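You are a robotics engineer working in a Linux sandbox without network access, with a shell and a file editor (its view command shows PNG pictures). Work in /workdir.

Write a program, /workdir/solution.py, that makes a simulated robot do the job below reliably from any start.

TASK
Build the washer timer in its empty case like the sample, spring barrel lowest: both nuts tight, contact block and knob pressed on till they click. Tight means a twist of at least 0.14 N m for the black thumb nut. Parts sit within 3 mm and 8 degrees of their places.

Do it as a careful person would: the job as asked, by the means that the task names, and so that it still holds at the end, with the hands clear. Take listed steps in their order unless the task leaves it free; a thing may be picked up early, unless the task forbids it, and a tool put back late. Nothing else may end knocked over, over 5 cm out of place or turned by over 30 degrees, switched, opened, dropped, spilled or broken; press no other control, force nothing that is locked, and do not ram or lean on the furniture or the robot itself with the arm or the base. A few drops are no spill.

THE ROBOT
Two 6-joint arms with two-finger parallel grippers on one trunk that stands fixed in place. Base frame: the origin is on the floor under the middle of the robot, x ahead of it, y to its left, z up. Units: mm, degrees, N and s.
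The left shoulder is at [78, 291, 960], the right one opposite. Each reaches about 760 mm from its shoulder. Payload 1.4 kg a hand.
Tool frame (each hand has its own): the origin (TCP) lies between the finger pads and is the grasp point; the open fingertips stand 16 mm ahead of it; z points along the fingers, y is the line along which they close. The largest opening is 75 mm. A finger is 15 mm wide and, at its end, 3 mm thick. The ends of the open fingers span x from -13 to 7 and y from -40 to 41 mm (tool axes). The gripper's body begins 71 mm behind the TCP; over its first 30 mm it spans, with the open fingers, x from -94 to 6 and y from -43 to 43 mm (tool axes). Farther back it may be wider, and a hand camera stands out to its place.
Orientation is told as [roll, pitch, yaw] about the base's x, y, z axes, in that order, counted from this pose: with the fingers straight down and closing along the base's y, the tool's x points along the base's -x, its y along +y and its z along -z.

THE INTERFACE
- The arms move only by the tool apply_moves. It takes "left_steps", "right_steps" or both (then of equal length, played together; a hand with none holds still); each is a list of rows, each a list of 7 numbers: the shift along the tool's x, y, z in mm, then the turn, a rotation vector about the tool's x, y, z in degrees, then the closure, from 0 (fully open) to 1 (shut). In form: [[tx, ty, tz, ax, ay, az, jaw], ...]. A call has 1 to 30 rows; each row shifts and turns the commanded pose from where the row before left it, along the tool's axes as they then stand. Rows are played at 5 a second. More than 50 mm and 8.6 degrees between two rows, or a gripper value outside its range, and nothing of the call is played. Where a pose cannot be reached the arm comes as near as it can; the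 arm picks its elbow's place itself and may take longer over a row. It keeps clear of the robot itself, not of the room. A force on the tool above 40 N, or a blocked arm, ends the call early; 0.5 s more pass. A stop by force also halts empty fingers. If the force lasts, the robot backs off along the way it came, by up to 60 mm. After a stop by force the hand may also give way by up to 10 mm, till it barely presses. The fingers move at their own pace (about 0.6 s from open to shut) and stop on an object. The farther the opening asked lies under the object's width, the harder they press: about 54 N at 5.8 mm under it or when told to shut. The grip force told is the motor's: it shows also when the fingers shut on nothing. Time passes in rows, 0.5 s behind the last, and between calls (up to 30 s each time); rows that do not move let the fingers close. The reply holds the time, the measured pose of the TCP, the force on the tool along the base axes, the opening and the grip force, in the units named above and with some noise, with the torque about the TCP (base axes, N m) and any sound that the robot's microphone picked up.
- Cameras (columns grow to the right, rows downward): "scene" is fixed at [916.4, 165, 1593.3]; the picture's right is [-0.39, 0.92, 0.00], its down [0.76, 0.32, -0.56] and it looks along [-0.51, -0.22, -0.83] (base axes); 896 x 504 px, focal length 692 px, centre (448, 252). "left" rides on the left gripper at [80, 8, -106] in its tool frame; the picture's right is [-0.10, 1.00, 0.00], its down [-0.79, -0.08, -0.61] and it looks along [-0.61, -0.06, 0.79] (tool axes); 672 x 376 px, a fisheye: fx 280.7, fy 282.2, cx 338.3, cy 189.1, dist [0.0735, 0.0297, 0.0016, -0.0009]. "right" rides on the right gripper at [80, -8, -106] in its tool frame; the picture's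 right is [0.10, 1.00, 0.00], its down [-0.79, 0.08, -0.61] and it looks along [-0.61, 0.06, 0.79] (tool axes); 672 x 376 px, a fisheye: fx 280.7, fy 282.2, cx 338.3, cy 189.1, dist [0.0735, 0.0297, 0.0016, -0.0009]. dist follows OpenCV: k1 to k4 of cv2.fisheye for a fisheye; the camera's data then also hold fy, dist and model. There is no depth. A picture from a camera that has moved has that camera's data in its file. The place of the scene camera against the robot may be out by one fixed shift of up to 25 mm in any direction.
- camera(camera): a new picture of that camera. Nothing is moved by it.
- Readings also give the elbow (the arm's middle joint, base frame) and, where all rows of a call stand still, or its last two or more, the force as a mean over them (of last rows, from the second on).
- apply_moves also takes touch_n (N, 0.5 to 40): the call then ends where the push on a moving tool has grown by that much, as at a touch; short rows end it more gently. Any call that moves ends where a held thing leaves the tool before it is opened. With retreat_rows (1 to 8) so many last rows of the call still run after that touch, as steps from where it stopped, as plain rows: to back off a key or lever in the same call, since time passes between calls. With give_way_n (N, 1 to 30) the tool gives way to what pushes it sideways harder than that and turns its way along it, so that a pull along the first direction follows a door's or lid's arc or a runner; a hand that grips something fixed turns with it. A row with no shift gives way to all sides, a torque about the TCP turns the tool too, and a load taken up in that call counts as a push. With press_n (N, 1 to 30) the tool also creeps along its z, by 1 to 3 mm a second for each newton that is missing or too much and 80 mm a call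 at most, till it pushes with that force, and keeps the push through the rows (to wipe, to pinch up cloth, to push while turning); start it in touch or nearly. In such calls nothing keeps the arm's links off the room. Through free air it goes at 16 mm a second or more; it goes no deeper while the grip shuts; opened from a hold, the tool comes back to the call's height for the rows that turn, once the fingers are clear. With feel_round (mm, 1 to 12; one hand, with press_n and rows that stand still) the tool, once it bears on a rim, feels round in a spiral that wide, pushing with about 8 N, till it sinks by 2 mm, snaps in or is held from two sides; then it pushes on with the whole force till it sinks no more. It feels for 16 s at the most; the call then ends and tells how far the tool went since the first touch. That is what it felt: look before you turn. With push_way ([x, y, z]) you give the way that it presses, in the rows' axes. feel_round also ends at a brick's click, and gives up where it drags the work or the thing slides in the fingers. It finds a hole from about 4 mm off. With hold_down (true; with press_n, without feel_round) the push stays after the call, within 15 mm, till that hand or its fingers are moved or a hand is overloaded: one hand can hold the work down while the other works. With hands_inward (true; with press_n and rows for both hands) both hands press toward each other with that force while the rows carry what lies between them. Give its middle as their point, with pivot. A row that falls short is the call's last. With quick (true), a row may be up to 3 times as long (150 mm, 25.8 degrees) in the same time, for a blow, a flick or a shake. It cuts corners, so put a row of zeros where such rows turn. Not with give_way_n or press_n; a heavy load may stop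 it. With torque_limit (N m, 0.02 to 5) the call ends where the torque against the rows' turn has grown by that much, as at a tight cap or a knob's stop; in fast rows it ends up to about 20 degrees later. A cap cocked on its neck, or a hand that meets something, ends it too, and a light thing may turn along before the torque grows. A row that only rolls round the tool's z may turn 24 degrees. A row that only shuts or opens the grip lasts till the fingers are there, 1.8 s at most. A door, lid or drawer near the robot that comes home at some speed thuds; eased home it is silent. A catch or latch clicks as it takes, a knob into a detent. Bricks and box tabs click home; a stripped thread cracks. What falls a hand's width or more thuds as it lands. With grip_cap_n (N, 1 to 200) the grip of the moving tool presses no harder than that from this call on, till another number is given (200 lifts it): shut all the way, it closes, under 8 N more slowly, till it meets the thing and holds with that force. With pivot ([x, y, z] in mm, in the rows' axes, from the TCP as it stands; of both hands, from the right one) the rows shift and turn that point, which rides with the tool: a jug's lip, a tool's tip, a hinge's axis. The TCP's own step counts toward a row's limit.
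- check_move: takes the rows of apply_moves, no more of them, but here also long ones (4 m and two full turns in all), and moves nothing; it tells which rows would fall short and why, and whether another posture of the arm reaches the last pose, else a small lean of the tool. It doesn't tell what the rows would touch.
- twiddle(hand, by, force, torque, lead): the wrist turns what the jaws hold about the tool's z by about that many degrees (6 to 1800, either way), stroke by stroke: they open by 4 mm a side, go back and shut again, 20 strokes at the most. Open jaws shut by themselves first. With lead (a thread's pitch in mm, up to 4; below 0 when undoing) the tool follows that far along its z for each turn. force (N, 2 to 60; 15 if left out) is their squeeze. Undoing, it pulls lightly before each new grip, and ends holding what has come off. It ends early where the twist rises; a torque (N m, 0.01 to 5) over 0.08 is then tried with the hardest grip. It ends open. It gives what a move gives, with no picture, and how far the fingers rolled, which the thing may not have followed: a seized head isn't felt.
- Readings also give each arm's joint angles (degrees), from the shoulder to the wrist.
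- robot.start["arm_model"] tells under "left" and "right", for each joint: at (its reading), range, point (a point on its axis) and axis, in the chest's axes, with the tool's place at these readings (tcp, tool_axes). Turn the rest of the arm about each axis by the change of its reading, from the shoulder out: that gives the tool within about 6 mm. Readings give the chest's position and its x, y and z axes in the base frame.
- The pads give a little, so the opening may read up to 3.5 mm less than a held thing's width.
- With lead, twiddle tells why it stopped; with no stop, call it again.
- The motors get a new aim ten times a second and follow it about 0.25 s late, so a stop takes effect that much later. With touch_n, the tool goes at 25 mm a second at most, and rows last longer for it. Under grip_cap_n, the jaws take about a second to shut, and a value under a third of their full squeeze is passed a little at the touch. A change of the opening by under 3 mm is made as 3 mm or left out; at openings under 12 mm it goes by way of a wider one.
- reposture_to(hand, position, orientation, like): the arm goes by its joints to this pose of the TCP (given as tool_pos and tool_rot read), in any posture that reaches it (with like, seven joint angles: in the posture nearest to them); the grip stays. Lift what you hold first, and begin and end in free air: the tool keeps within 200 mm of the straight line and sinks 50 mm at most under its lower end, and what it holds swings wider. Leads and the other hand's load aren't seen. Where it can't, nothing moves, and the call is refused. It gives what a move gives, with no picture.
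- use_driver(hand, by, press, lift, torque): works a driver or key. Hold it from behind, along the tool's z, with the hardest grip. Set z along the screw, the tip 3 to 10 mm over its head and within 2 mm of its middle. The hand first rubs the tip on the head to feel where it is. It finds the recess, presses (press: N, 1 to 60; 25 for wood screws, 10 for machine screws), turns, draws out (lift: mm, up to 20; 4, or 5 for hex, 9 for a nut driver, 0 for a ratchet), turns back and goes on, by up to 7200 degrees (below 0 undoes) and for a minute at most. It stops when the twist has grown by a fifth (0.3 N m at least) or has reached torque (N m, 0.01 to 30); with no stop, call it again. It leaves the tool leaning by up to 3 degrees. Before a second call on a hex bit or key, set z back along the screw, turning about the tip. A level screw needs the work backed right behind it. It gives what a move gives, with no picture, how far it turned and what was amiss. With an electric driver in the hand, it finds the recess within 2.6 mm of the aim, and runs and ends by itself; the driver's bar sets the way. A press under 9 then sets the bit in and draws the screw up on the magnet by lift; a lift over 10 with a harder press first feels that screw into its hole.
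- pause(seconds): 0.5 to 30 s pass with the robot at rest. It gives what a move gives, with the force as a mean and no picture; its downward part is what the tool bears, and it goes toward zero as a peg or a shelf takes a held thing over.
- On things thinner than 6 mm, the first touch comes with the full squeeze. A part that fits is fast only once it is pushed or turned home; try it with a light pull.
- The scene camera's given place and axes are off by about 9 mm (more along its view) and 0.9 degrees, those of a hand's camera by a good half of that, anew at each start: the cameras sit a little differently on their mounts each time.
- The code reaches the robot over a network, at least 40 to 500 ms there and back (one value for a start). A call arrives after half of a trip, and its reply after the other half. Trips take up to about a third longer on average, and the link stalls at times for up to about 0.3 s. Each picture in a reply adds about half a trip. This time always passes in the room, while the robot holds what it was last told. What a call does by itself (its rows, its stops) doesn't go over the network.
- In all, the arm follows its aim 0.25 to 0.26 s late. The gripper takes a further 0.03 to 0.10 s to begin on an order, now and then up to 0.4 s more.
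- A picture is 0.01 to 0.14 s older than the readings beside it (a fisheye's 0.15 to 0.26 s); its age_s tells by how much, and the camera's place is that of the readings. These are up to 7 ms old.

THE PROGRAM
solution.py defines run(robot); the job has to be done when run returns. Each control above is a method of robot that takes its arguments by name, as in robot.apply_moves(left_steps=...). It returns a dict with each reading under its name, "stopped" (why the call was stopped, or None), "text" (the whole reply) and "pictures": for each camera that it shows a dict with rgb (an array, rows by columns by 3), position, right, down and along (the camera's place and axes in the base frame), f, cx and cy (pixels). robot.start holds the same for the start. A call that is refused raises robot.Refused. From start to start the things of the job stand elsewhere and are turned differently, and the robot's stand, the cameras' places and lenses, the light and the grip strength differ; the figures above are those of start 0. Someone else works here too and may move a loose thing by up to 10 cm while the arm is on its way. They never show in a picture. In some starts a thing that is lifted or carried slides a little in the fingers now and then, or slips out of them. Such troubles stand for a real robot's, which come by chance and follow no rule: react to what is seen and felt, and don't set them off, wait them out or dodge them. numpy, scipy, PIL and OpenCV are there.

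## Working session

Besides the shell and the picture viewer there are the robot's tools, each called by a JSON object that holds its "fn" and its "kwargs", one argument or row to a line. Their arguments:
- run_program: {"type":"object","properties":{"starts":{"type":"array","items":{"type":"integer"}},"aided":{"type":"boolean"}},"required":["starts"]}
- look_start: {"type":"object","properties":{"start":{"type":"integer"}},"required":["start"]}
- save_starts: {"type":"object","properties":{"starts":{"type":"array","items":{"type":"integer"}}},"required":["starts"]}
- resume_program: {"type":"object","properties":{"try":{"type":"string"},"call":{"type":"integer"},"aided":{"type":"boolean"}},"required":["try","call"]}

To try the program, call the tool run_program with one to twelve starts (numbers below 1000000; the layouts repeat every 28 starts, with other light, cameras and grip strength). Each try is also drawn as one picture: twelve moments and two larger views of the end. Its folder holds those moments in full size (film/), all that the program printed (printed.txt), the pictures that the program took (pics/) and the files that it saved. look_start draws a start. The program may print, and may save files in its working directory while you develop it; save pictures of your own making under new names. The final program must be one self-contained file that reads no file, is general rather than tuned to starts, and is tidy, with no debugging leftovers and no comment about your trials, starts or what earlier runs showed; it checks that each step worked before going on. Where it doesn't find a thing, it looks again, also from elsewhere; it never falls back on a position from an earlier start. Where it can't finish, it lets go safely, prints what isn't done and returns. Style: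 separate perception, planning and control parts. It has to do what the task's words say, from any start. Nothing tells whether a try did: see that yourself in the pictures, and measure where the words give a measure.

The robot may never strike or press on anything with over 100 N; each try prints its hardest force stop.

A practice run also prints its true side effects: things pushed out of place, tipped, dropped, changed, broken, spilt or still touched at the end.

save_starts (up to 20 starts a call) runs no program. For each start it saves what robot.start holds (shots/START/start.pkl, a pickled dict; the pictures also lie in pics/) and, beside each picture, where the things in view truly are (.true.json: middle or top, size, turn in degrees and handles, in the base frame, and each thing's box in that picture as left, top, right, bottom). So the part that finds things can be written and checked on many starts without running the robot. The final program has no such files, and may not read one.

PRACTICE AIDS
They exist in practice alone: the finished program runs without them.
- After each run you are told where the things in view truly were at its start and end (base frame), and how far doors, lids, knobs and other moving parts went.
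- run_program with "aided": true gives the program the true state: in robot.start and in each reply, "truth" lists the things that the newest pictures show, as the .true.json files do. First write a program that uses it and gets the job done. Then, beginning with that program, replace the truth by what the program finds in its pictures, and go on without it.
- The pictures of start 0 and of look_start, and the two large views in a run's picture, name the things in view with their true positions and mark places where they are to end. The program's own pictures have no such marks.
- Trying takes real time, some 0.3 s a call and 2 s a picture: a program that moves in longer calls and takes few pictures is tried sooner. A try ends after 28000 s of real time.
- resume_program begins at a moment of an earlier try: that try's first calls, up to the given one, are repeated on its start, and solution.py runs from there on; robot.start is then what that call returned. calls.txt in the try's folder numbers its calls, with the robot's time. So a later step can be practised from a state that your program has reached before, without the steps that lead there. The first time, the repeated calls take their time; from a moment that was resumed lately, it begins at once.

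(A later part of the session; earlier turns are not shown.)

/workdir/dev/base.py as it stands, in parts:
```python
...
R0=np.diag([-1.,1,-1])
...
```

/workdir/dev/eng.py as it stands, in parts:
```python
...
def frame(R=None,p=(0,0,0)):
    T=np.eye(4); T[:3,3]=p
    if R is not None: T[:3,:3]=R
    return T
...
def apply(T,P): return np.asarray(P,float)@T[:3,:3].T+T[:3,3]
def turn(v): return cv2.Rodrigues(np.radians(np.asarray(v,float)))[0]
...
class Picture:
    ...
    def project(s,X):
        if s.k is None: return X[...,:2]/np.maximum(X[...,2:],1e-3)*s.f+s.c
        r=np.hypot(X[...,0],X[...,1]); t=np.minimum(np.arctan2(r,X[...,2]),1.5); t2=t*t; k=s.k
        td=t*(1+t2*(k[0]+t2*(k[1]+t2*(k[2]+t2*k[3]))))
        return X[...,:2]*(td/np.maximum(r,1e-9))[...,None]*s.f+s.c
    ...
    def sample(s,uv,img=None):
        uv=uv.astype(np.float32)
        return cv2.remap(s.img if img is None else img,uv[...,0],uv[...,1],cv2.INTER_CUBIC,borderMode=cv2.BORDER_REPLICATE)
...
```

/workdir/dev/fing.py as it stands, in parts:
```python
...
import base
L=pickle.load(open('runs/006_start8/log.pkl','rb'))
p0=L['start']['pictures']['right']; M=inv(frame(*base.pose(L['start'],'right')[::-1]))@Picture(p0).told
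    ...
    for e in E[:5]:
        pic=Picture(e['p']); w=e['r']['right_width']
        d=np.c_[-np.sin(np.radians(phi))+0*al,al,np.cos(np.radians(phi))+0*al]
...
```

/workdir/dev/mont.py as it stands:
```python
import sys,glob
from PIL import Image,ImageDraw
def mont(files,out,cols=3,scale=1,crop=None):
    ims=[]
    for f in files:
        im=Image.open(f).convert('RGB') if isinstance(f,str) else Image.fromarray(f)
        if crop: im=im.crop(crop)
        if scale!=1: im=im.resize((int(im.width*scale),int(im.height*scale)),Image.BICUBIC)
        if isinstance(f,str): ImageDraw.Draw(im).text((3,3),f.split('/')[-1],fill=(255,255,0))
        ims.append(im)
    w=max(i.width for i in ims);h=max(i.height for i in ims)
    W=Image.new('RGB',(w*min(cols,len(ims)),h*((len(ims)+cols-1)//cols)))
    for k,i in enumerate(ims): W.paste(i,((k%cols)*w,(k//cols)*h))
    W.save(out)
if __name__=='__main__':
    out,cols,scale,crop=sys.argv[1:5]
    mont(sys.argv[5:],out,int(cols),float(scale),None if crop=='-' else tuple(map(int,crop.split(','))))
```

```bash
cd /workdir; python3 - <<'E'
import sys; sys.path.insert(0,'dev')
from bundle import *
import base
L=pickle.load(open('runs/006_start8/log.pkl','rb'))
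M=frame(turn([-30.58,-27.72,81.1]),[80,-8,-106])
E=[e for e in L['log'] if e['kind']=='pic' and e['c']=='right']
al=np.arange(-1.0,1.0,0.001); ims=[]
phis=np.arange(30,64,.05)
for e in (E[0],E[2],E[5]):
    pic=Picture(e['p']); P,A=np.meshgrid(np.radians(phis),al[::2],indexing='ij')
    ims.append((255*np.clip(pic.sample(pic.project(np.stack([-np.sin(P),A,np.cos(P)],-1)@M[:3,:3])),0,1)**.6).astype(np.uint8)[::2])
for phi in [32.2,32.5,33,34,35,36,37,38,40,42,44,46,48,50,52,54,56,58]:
    rows=[]
    for e in E[:4]:
        pic=Picture(e['p']); w=e['r']['right_width']
        d=np.c_[-np.sin(np.radians(phi))+0*al,al,np.cos(np.radians(phi))+0*al]
        uv=pic.project(d@M[:3,:3]); I=pic.sample(uv[None],(pic.img**2.2).max(2))[0]
        g=np.r_[[0]*4,np.log(I[8:]+.15)-np.log(I[:-8]+.15),[0]*4]; gl=np.r_[[0]*4,I[8:]-I[:-8],[0]*4]
        def edge(lo,hi,s):
            k=np.flatnonzero((al>lo)&(al<hi)); i=k[(s*g[k]).argmax()]; k=np.arange(i-8,i+9); ww=np.maximum(s*gl[k],0)**2; return (al[k]*ww).sum()/ww.sum()
        a=w/2/145
        t=0.02+max(0,phi-32)*0.022+w/2*(1/max(70,145-(phi-32)*3.3)-1/145)
        rows.append([w,edge(-a-t-.06,-a,-1),edge(-a-.05,-a+.03,1),edge(a-.03,a+.05,-1),edge(a,a+t+.06,1)])
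    rows=np.array(rows); o=[]
    from scipy.stats import theilslopes
    for (i,j) in ((2,3),(1,4)):
        sep=rows[:,j]-rows[:,i]; k,b=theilslopes(sep,rows[:,0],method='joint')[:2]; rho=1/k
        o+=[rho,b*rho/2,np.median((rows[:,i]+rows[:,j])/2)*rho,80-rho*np.sin(np.radians(phi)),-106+rho*np.cos(np.radians(phi))]
    print(round(phi,1),np.array(o[:5]),np.array(o[5:]))
E
```

```text
32.2 [141.53  -1.47  -0.59   4.58  13.76] [147.23   3.23  -0.52   1.54  18.59]
32.5 [150.15   0.15  -0.53  -0.68  20.64] [146.21   3.43  -0.57   1.44  17.31]
33 [150.08  -0.01  -0.49  -1.74  19.86] [144.05   3.84  -0.57   1.54  14.81]
34 [151.94  -0.02  -0.49  -4.96  19.97] [140.26   4.62  -0.55   1.57  10.28]
35 [153.05  -0.1   -0.55  -7.79  19.37] [136.27   5.3   -0.52   1.84   5.63]
36 [147.57  -1.35  -0.48  -6.74  13.39] [133.5    6.14  -0.54   1.53   2.01]
37 [152.72  -0.17  -0.48 -11.91  15.97] [130.48   6.83  -0.58   1.47  -1.79]
38 [152.92  -0.05  -0.53 -14.15  14.5 ] [127.19   7.43  -0.55   1.7   -5.78]
40 [150.73  -0.31  -0.51 -16.89   9.46] [121.69   9.88  -0.6    1.78 -12.78]
42 [150.88  -0.1   -0.5  -20.96   6.13] [116.98  12.63  -0.55   1.72 -19.07]
44 [150.22  -0.    -0.54 -24.35   2.06] [112.1   14.87  -0.6    2.13 -25.36]
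46 [149.66   0.19  -0.56 -27.66  -2.04] [109.12  17.52  -0.56   1.5  -30.2 ]
48 [150.03   0.51  -0.52 -31.5   -5.61] [ 96.39  16.62  -0.51   8.37 -41.5 ]
50 [150.63   0.86  -0.54 -35.39  -9.18] [ 76.63  12.45   0.57  21.29 -56.74]
52 [137.33  -2.6   -0.64 -28.21 -21.45] [ 94.04  24.62   0.5    5.9  -48.11]
54 [154.9    1.54  -0.64 -45.32 -14.95] [ 296.02  150.71   20.14 -159.48   67.99]
56 [144.47  -0.74  -1.49 -39.77 -25.21] [196.01  93.99  18.16 -82.5    3.61]
58 [157.13   2.31  -0.67 -53.25 -22.73] [ 92.32  24.57   0.11   1.71 -57.08]
```

```bash
cd /workdir; python3 - <<'E'
import sys,glob; sys.path.insert(0,'dev')
from mont import mont
from PIL import Image
import numpy as np
def c(n,box,s,g=0.55): 
    im=Image.open(n).convert('RGB').crop(box); im=im.resize((int(im.width*s),int(im.height*s)),Image.LANCZOS)
    return (255*(np.array(im)/255.)**g).astype(np.uint8)
mont([c('shots/1/pics/000_scene.png',(130,130,390,380),2.4),c('runs/006_start8/film/11_32s.png' if glob.glob('runs/006_start8/film/11_32s.png') else sorted(glob.glob('runs/006_start8/film/*'))[-1],(380,0,770,375),1.6),c('shots/18/pics/000_scene.png',(0,0,520,500),1.2)],'v/a.png',3)
E
```

```text
(no output)
```

View /workdir/v/a.png

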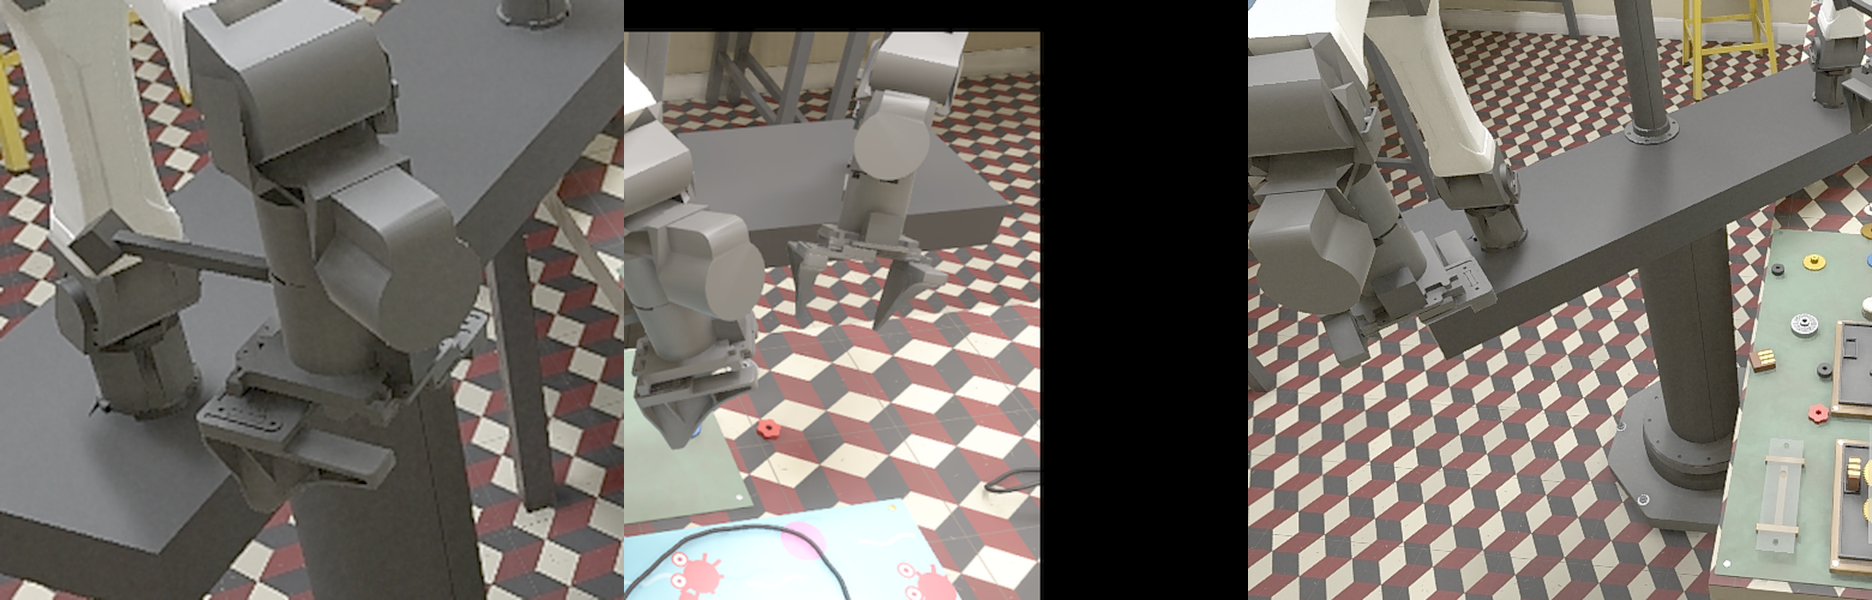

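```bash
cd /workdir; cat > dev/reach.py <<'E'
import sys,json; sys.path.insert(0,'/workdir/dev')
from base import *
def things(s):
    t={}
    for c in ['scene','left','right']:
        for th in json.load(open(f'/workdir/shots/{s}/pics/000_{c}.true.json'))['things']:
            if any(w in th['name'] for w in ['gear','barrel','cam','timer','contact','nut']): t[(th['name'],tuple(th['centre']))]=th
    return list(t.values())
def true_case(s):
    pl=[t for t in things(s) if 'plate' in t['name']][0]; d=0 if pl['yaw']<-70 else 45
    c=np.array(pl['centre'])+Rot.from_euler('z',d,degrees=True).apply([106,195,-12]); return c,d
def ik(h,p,R):
    sg=1 if h=='right' else -1
    z=R[...,:,2]; x=R[...,:,0]
    w=p-44*x-166.3*z   # on joint5 axis
    d=w-[60,-300*sg,960]; a=np.arctan2(d[...,1],d[...,0]); n=np.stack([-np.sin(a),np.cos(a),0*a],-1)
    ax5=np.cross(z,n); ax5/=np.linalg.norm(ax5,axis=-1,keepdims=True); 
    rad=np.stack([np.cos(a),np.sin(a),0*a],-1)
    t=np.arctan2(ax5[...,2],(ax5*rad).sum(-1))
    r4=np.hypot(d[...,0],d[...,1])-20-74*np.sin(t); z4=d[...,2]+74*np.cos(t)
    L=np.hypot(r4,z4); c=(L**2-264**2-252.24**2)/(2*264*252.24); bend=np.degrees(np.arccos(np.clip(c,-1,1)))
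    return bend+13.76,np.degrees(np.arcsin((z*n).sum(-1)))
if __name__=='__main__':
  tl=np.arange(0,70,1.); az=np.arange(-180,180,5.); Tt,Az=np.meshgrid(tl,az,indexing='ij')
  R=Rot.from_euler('xyz',np.c_[0*Tt.ravel(),-Tt.ravel(),Az.ravel()],degrees=True).as_matrix()@R0
  def mint(h,g,lim=32,da=30):
    p=g-R@np.array([5,0,16.]); e,j5=ik(h,p,R); sy=300 if h=='left' else -300
    a0=np.degrees(np.arctan2(g[1]-sy,g[0]-60))
    ok=(e>lim)&(np.abs(Az.ravel()-a0)<=da)
    return int(Tt.ravel()[ok].min()) if ok.any() else 99
  for s in range(28):
    c,d=true_case(s); Rz=Rot.from_euler('z',d,degrees=True)
    o=[]
    for n,g in dict(postR=(0,-60,58),postL=(0,60,58),shaft=(0,22,28),white=(8,-36.5,21),blue=(15,-3,31),pocket=(-35,22,35),plate=(-106,-195,9),mid=(0,0,52)).items():
        g=c+Rz.apply(g); o.append(f"{n} {mint('left',g):2d}/{mint('right',g):2d}")
    th=things(s)
    print(s,c[:2].astype(int),d,' '.join(o),'|',' '.join(f"{mint('left',np.array(t['centre']))}/{mint('right',np.array(t['centre']))}" for t in th if 'plate' not in t['name']))
E
python3 dev/reach.py
```

```text
0 [588 -34] 45 postR 48/31 postL 21/23 shaft 28/24 white 42/30 blue 35/29 pocket 27/17 plate 99/26 mid 34/26 | 0/17 0/0 0/31 0/2 11/3 0/0 0/36 31/0 58/23 0/16
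1 [553   1] 45 postR 36/28 postL 11/21 shaft 18/22 white 31/26 blue 24/26 pocket 16/15 plate 99/19 mid 23/24 | 0/23 0/10 2/0 0/13 0/28 0/0 23/7 0/0 40/16 0/23
2 [553 142] 45 postR 22/44 postL  0/43 shaft  4/42 white 17/45 blue 12/46 pocket  1/34 plate 43/28 mid 10/43 | 0/43 0/53 0/22 0/28 0/29 18/25 7/25 0/16 6/11 0/39
3 [552 140] 45 postR 22/44 postL  0/42 shaft  4/41 white 17/44 blue 12/46 pocket  1/33 plate 43/27 mid 10/42 | 0/56 0/50 0/48 0/46 0/29 0/15 0/99 0/64 12/26 0/28
4 [588 107] 45 postR 32/46 postL  8/43 shaft 15/43 white 27/47 blue 21/47 pocket 12/35 plate 57/32 mid 20/44 | 0/34 0/46 16/17 0/99 0/47 0/34 0/27 0/10 38/45 0/23
5 [624  71] 45 postR 43/50 postL 19/44 shaft 25/44 white 38/50 blue 32/50 pocket 22/36 plate 99/38 mid 30/46 | 0/36 0/55 0/22 19/21 0/41 48/42 0/7 0/26 0/16 0/32
6 [588  36] 45 postR 39/38 postL 14/32 shaft 21/33 white 34/37 blue 27/37 pocket 19/25 plate 99/28 mid 26/34 | 3/39 0/40 0/16 0/1 0/41 0/15 21/16 9/3 26/49 0/21
7 [518  36] 45 postR 26/24 postL  0/21 shaft  7/20 white 20/24 blue 14/24 pocket  5/13 plate 54/13 mid 13/22 | 0/26 0/8 0/8 0/28 0/27 0/39 0/2 28/6 0/0 0/0
8 [ 392 -290] 0 postR 61/ 0 postL 34/ 0 shaft 41/ 0 white 56/ 0 blue 48/ 0 pocket 37/ 0 plate 99/ 0 mid 46/ 0 | 0/0 14/0 67/0 0/0 21/0 0/0 53/0 99/0 99/0 41/0
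9 [550  71] 45 postR 28/34 postL  2/31 shaft 10/30 white 23/34 blue 17/35 pocket  7/23 plate 54/22 mid 15/32 | 0/30 0/55 29/51 0/3 0/31 0/38 0/0 0/30 0/39 0/13
10 [553 -69] 45 postR 46/22 postL 19/13 shaft 26/14 white 40/20 blue 32/19 pocket 26/ 6 plate 99/18 mid 32/16 | 47/3 0/0 0/18 0/0 0/0 7/0 6/24 0/0 0/0 27/28
11 [482   1] 45 postR 23/14 postL  0/ 9 shaft  4/ 9 white 17/13 blue 11/13 pocket  3/ 0 plate 54/ 3 mid 10/11 | 0/0 0/8 0/0 0/0 0/20 0/21 0/9 0/0 0/0 0/27
12 [553 -69] 45 postR 46/22 postL 19/13 shaft 26/14 white 40/20 blue 32/19 pocket 26/ 6 plate 99/18 mid 32/16 | 20/0 0/24 0/7 48/0 27/30 0/0 7/0 99/1 0/0 0/0
13 [553  71] 45 postR 29/35 postL  3/31 shaft 11/31 white 23/35 blue 17/35 pocket  8/23 plate 55/22 mid 16/32 | 0/42 0/9 0/24 0/59 0/35 0/26 0/14 0/1 27/4 0/36
14 [588 107] 45 postR 32/46 postL  8/43 shaft 15/43 white 27/47 blue 21/47 pocket 12/35 plate 57/32 mid 20/44 | 28/22 0/18 2/11 0/46 0/36 0/69 0/99 0/27 42/99 0/39
15 [492 -90] 0 postR 34/ 0 postL 16/ 9 shaft 21/ 3 white 30/ 0 blue 27/ 3 pocket 15/ 0 plate 44/ 0 mid 24/ 1 | 21/26 0/60 0/53 0/15 0/33 2/0 0/4 7/20 13/0 0/0
16 [482   1] 45 postR 23/14 postL  0/ 9 shaft  4/ 9 white 17/13 blue 11/13 pocket  3/ 0 plate 54/ 3 mid 10/11 | 14/26 0/15 30/11 0/29 0/0 17/0 0/6 4/0 0/0 0/2
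17 [492 -90] 0 postR 34/ 0 postL 16/ 9 shaft 21/ 3 white 30/ 0 blue 27/ 3 pocket 15/ 0 plate 44/ 0 mid 24/ 1 | 19/0 1/5 0/68 0/12 7/23 0/23 8/48 6/0 0/0 0/45
18 [482   1] 45 postR 23/14 postL  0/ 9 shaft  4/ 9 white 17/13 blue 11/13 pocket  3/ 0 plate 54/ 3 mid 10/11 | 0/0 0/21 0/0 0/13 0/17 25/0 8/0 0/0 10/0 0/6
19 [492 -90] 0 postR 34/ 0 postL 16/ 9 shaft 21/ 3 white 30/ 0 blue 27/ 3 pocket 15/ 0 plate 44/ 0 mid 24/ 1 | 0/3 0/55 1/24 12/17 5/51 33/0 15/0 0/0 0/0 0/37
20 [ 588 -104] 45 postR 60/27 postL 30/16 shaft 38/18 white 53/25 blue 44/23 pocket 37/11 plate 99/25 mid 43/20 | 0/17 21/0 3/0 38/0 17/6 4/23 57/8 0/0 99/23 0/0
21 [ 342 -390] 0 postR 99/ 0 postL 50/ 0 shaft 60/ 0 white 99/ 0 blue 99/ 0 pocket 56/ 0 plate 99/ 0 mid 67/ 0 | 11/0 41/0 27/0 40/0 0/0 99/0 0/0 99/0 99/0 0/0
22 [553  72] 45 postR 28/35 postL  3/31 shaft 11/31 white 23/35 blue 17/35 pocket  8/24 plate 55/23 mid 16/32 | 23/17 0/39 0/50 0/24 0/34 0/38 0/0 0/10 0/4 0/56
23 [ 392 -290] 0 postR 61/ 0 postL 34/ 0 shaft 41/ 0 white 56/ 0 blue 48/ 0 pocket 37/ 0 plate 99/ 0 mid 46/ 0 | 0/0 0/0 18/0 32/0 0/0 26/0 0/0 0/0 18/0 0/0
24 [ 392 -290] 0 postR 61/ 0 postL 34/ 0 shaft 41/ 0 white 56/ 0 blue 48/ 0 pocket 37/ 0 plate 99/ 0 mid 46/ 0 | 0/8 15/0 0/0 0/0 24/0 18/0 9/0 26/0 29/0 0/0
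25 [518  36] 45 postR 26/24 postL  0/21 shaft  7/20 white 20/24 blue 14/24 pocket  5/13 plate 54/13 mid 13/22 | 0/30 0/4 36/39 0/43 0/24 9/0 0/28 0/40 0/2 0/0
26 [ 344 -390] 0 postR 99/ 0 postL 50/ 0 shaft 60/ 0 white 99/ 0 blue 99/ 0 pocket 56/ 0 plate 99/ 0 mid 68/ 0 | 21/0 38/0 28/0 0/0 0/0 33/0 39/0 0/0 99/0 28/0
27 [553   1] 45 postR 36/28 postL 11/21 shaft 18/22 white 31/26 blue 24/26 pocket 16/15 plate 99/19 mid 23/24 | 0/19 0/7 0/0 0/25 0/24 23/1 0/5 0/0 40/3 0/0
```

```bash
cd /workdir; ls; ls dev runs; wc -l dev/*.py; cat dev/base.py
```

```text
dev
pics
runs
shots
solution.py
start0
v
dev:
__pycache__
b2.py
b3.py
b4.py
b5.py
base.py
bundle.py
casem.py
eng.py
fing.py
fit1.pkl
fit1.py
fit2.pkl
fit3.pkl
fit4.pkl
mont.py
reach.py

runs:
003_start8
004_start8
005_start0
005_start17
005_start24
005_start8
006_start17
006_start8
   37 dev/b2.py
   40 dev/b3.py
   14 dev/b4.py
   27 dev/b5.py
  115 dev/base.py
   49 dev/bundle.py
   58 dev/casem.py
  162 dev/eng.py
   33 dev/fing.py
   21 dev/fit1.py
   17 dev/mont.py
   37 dev/reach.py
  610 total
import numpy as np, cv2, time
from scipy.spatial.transform import Rotation as Rot
np.set_printoptions(suppress=True,precision=2,linewidth=200)
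R0=np.diag([-1.,1,-1])
def rpy2R(r): return Rot.from_euler('xyz',r,degrees=True).as_matrix()@R0
def R2rpy(R): return Rot.from_matrix(R@R0).as_euler('xyz',degrees=True)
def pose(r,h): return np.array(r[h+'_tool_pos'],float), rpy2R(r[h+'_tool_rot'])
def ray(p,uv):
    uv=np.atleast_2d(uv).astype(float)
    x=(uv[:,0]-p['cx'])/p['f']; y=(uv[:,1]-p['cy'])/p.get('fy',p['f'])
    if p.get('model')=='fisheye':
        td=np.hypot(x,y); t=td.copy(); k=p['dist']
        for _ in range(10):
            t2=t*t
            t-= (t*(1+t2*(k[0]+t2*(k[1]+t2*(k[2]+t2*k[3]))))-td)/(1+t2*(3*k[0]+t2*(5*k[1]+t2*(7*k[2]+9*t2*k[3]))))
        s=np.sin(t)/np.maximum(td,1e-9); d=np.c_[x*s,y*s,np.cos(t)]
    else: d=np.c_[x,y,np.ones(len(x))]
    return d@np.array([p['right'],p['down'],p['along']])
def onplane(p,uv,z):
    d=ray(p,uv); o=np.array(p['position']); return o+d*((z-o[2])/d[:,2])[:,None]
def rows_between(p0,Ra,p1,Rb,jaw,step=30,ang=7):
    rv=Rot.from_matrix(Ra.T@Rb).as_rotvec()
    n=int(max(1,np.ceil(np.linalg.norm(p1-p0)/step),np.ceil(np.degrees(np.linalg.norm(rv))/ang)))
    rows=[];R=Ra
    for i in range(n):
        rows.append([*(R.T@(p1-p0)/n),*np.degrees(rv/n),jaw]); R=R@Rot.from_rotvec(rv/n).as_matrix()
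    return [[float(v) for v in r] for r in rows]
import pickle
class Dev:
    def __init__(s,robot):
        s.robot=robot; s.r=robot.start; s.cmd={h:pose(s.r,h) for h in ('left','right')}; s.jaw={'left':0,'right':0}; s.log=[]
        s.model=robot.start.get('arm_model')
    def play(s,h,rows,**kw):
        p,R=s.cmd[h]
        for i in range(0,len(rows),30):
            s.r=s.robot.apply_moves(**{h+'_steps':rows[i:i+30]},**kw)
        for r in rows:
            p=p+R@np.array(r[:3]); R=R@Rot.from_rotvec(r[3:6],degrees=True).as_matrix()
        s.cmd[h]=(p,R)
        s.log.append(dict(kind='move',h=h,cmd=(p,R),r={k:v for k,v in s.r.items() if k!='pictures'}))
        return s.r
    def go(s,h,p,rpy,still=1,step=30,ang=7,quiet=False,**kw):
        R=rpy2R(rpy) if np.ndim(rpy)==1 else rpy
        rows=rows_between(*s.cmd[h],np.array(p,float),R,s.jaw[h],step,ang)+[[0,0,0,0,0,0,s.jaw[h]]]*still
        r=s.play(h,rows,**kw)
        if not quiet: print('goal',np.array(p),R2rpy(R),'got',r[h+'_tool_pos'],r[h+'_tool_rot'],r[h+'_force'],r['stopped'],'t',r['time_s'])
        return r
    def pic(s,c):
        r=s.robot.camera(camera=c); p=r['pictures'][c]
        s.log.append(dict(kind='pic',c=c,p=p,truth=r.get('truth'),r={k:v for k,v in s.r.items() if k!='pictures'}))
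        return p
    def look(s,h,target,dist,el,az):
        """camera at dist from target, elevation el, looking along azimuth az"""
        R=rpy2R([0,el-52.3,az]); d=np.array([np.cos(np.radians(el))*np.cos(np.radians(az)),np.cos(np.radians(el))*np.sin(np.radians(az)),-np.sin(np.radians(el))])
        return R,np.array(target)-d*dist
    def save(s):
        pickle.dump(dict(log=s.log,start={k:v for k,v in s.robot.start.items()}),open('log.pkl','wb'))
IDX=[0,1,3,4,5,6]
class Kin:
    def __init__(s,m,chest=(0,0,960.)):
        s.q0=np.array(m['at'])[IDX]; s.pt=np.array(m['point'])[IDX]+chest; s.ax=np.array(m['axis'])[IDX]; s.ax/=np.linalg.norm(s.ax,axis=1)[:,None]
        s.rng=np.array(m['range'])[IDX]; s.p0=np.array(m['tcp'])+chest; s.R0=Rot.from_matrix(np.array(m['tool_axes']).T).as_matrix()
    def fk(s,q,jac=False):
        R=np.eye(3);t=np.zeros(3);A=[];P=[]
        for a,p,d in zip(s.ax,s.pt,np.radians(q-s.q0)):
            A.append(R@a);P.append(R@p+t)
            Rj=cv2.Rodrigues(a*d)[0]; t=t+R@(p-Rj@p); R=R@Rj
        p=R@s.p0+t
        if jac:
            A=np.array(A);P=np.array(P)
            return p,R@s.R0,np.vstack([np.cross(A,p-P).T*np.pi/180,A.T]),A,P
        return p,R@s.R0
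    def ik(s,p,R,q):
        q=np.array(q,float)
        for _ in range(40):
            pp,RR,J,_,_=s.fk(q,True)
            e=np.r_[p-pp,Rot.from_matrix(R@RR.T).as_rotvec(degrees=True)]
            d=np.linalg.solve(J.T@J+1e-6*np.eye(6),J.T@e); q+=d*min(1,20/np.abs(d).max())
            if np.abs(d).max()<1e-5: break
        return q
def qof(r,h): return np.array(r[h+'_joint angles'])[IDX]
def toolR(tilt,az): return rpy2R([0,-tilt,az])
class JDev(Dev):
    def __init__(s,robot):
        super().__init__(robot)
        m=s.model or pickle.load(open('/workdir/shots/0/start.pkl','rb'))['arm_model']
        s.K={h:Kin(m[h]) for h in s.cmd}
        s.qc={h:s.K[h].ik(*s.cmd[h],qof(s.r,h)) for h in s.cmd}
    def qrows(s,h,qs):
        p,R=s.cmd[h]; rows=[]
        for q in qs:
            p1,R1=s.K[h].fk(q)
            rows.append([*map(float,R.T@(p1-p)),*map(float,Rot.from_matrix(R.T@R1).as_rotvec(degrees=True)),s.jaw[h]]); p,R=p1,R1
        return rows
    def qplay(s,h,qs,**kw):
        r=s.play(h,s.qrows(h,qs),**kw); s.qc[h]=np.array(qs[-1]); s.log[-1]['qc']=s.qc[h].copy(); return r
    def qm(s,h): return s.K[h].ik(*pose(s.r,h),qof(s.r,h))
    def ok(s,h,p,R):
        K=s.K[h]; sg=1 if h=='right' else -1
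        q=K.ik(np.array(p,float),R,[sg*np.degrees(np.arctan2(p[1]+sg*300,p[0]-60)),40,90,30,90,0])
        return q,(np.linalg.norm(K.fk(q)[0]-p)<0.1 and (q>K.rng[:,0]+3).all() and (q<K.rng[:,1]-3).all() and q[2]>25)
    def jgo(s,h,p,R,still=2):
        q,ok=s.ok(h,p,R)
        if not ok: print('unreachable',p,q); return False
        q0=s.qc[h]; n=int(max(1,np.ceil(np.abs(q-q0).max()/3.5)))
        while True:
            qs=[q0+(q-q0)*(i+1)/n for i in range(n)]
            rows=np.array(s.qrows(h,qs))
            if np.linalg.norm(rows[:,:3],axis=1).max()<40 and np.linalg.norm(rows[:,3:6],axis=1).max()<8: break
            n+=1
        s.qplay(h,qs+[q]*still); return True
def case_of(truth):
    pl=[t for t in truth if 'plate' in t['name']][0]
    a=-90 if pl['yaw']<-70 else -45; d=np.radians(a+90)
    return np.array(pl['centre'])+Rot.from_euler('z',d).apply([100,185,0]),a+90
```

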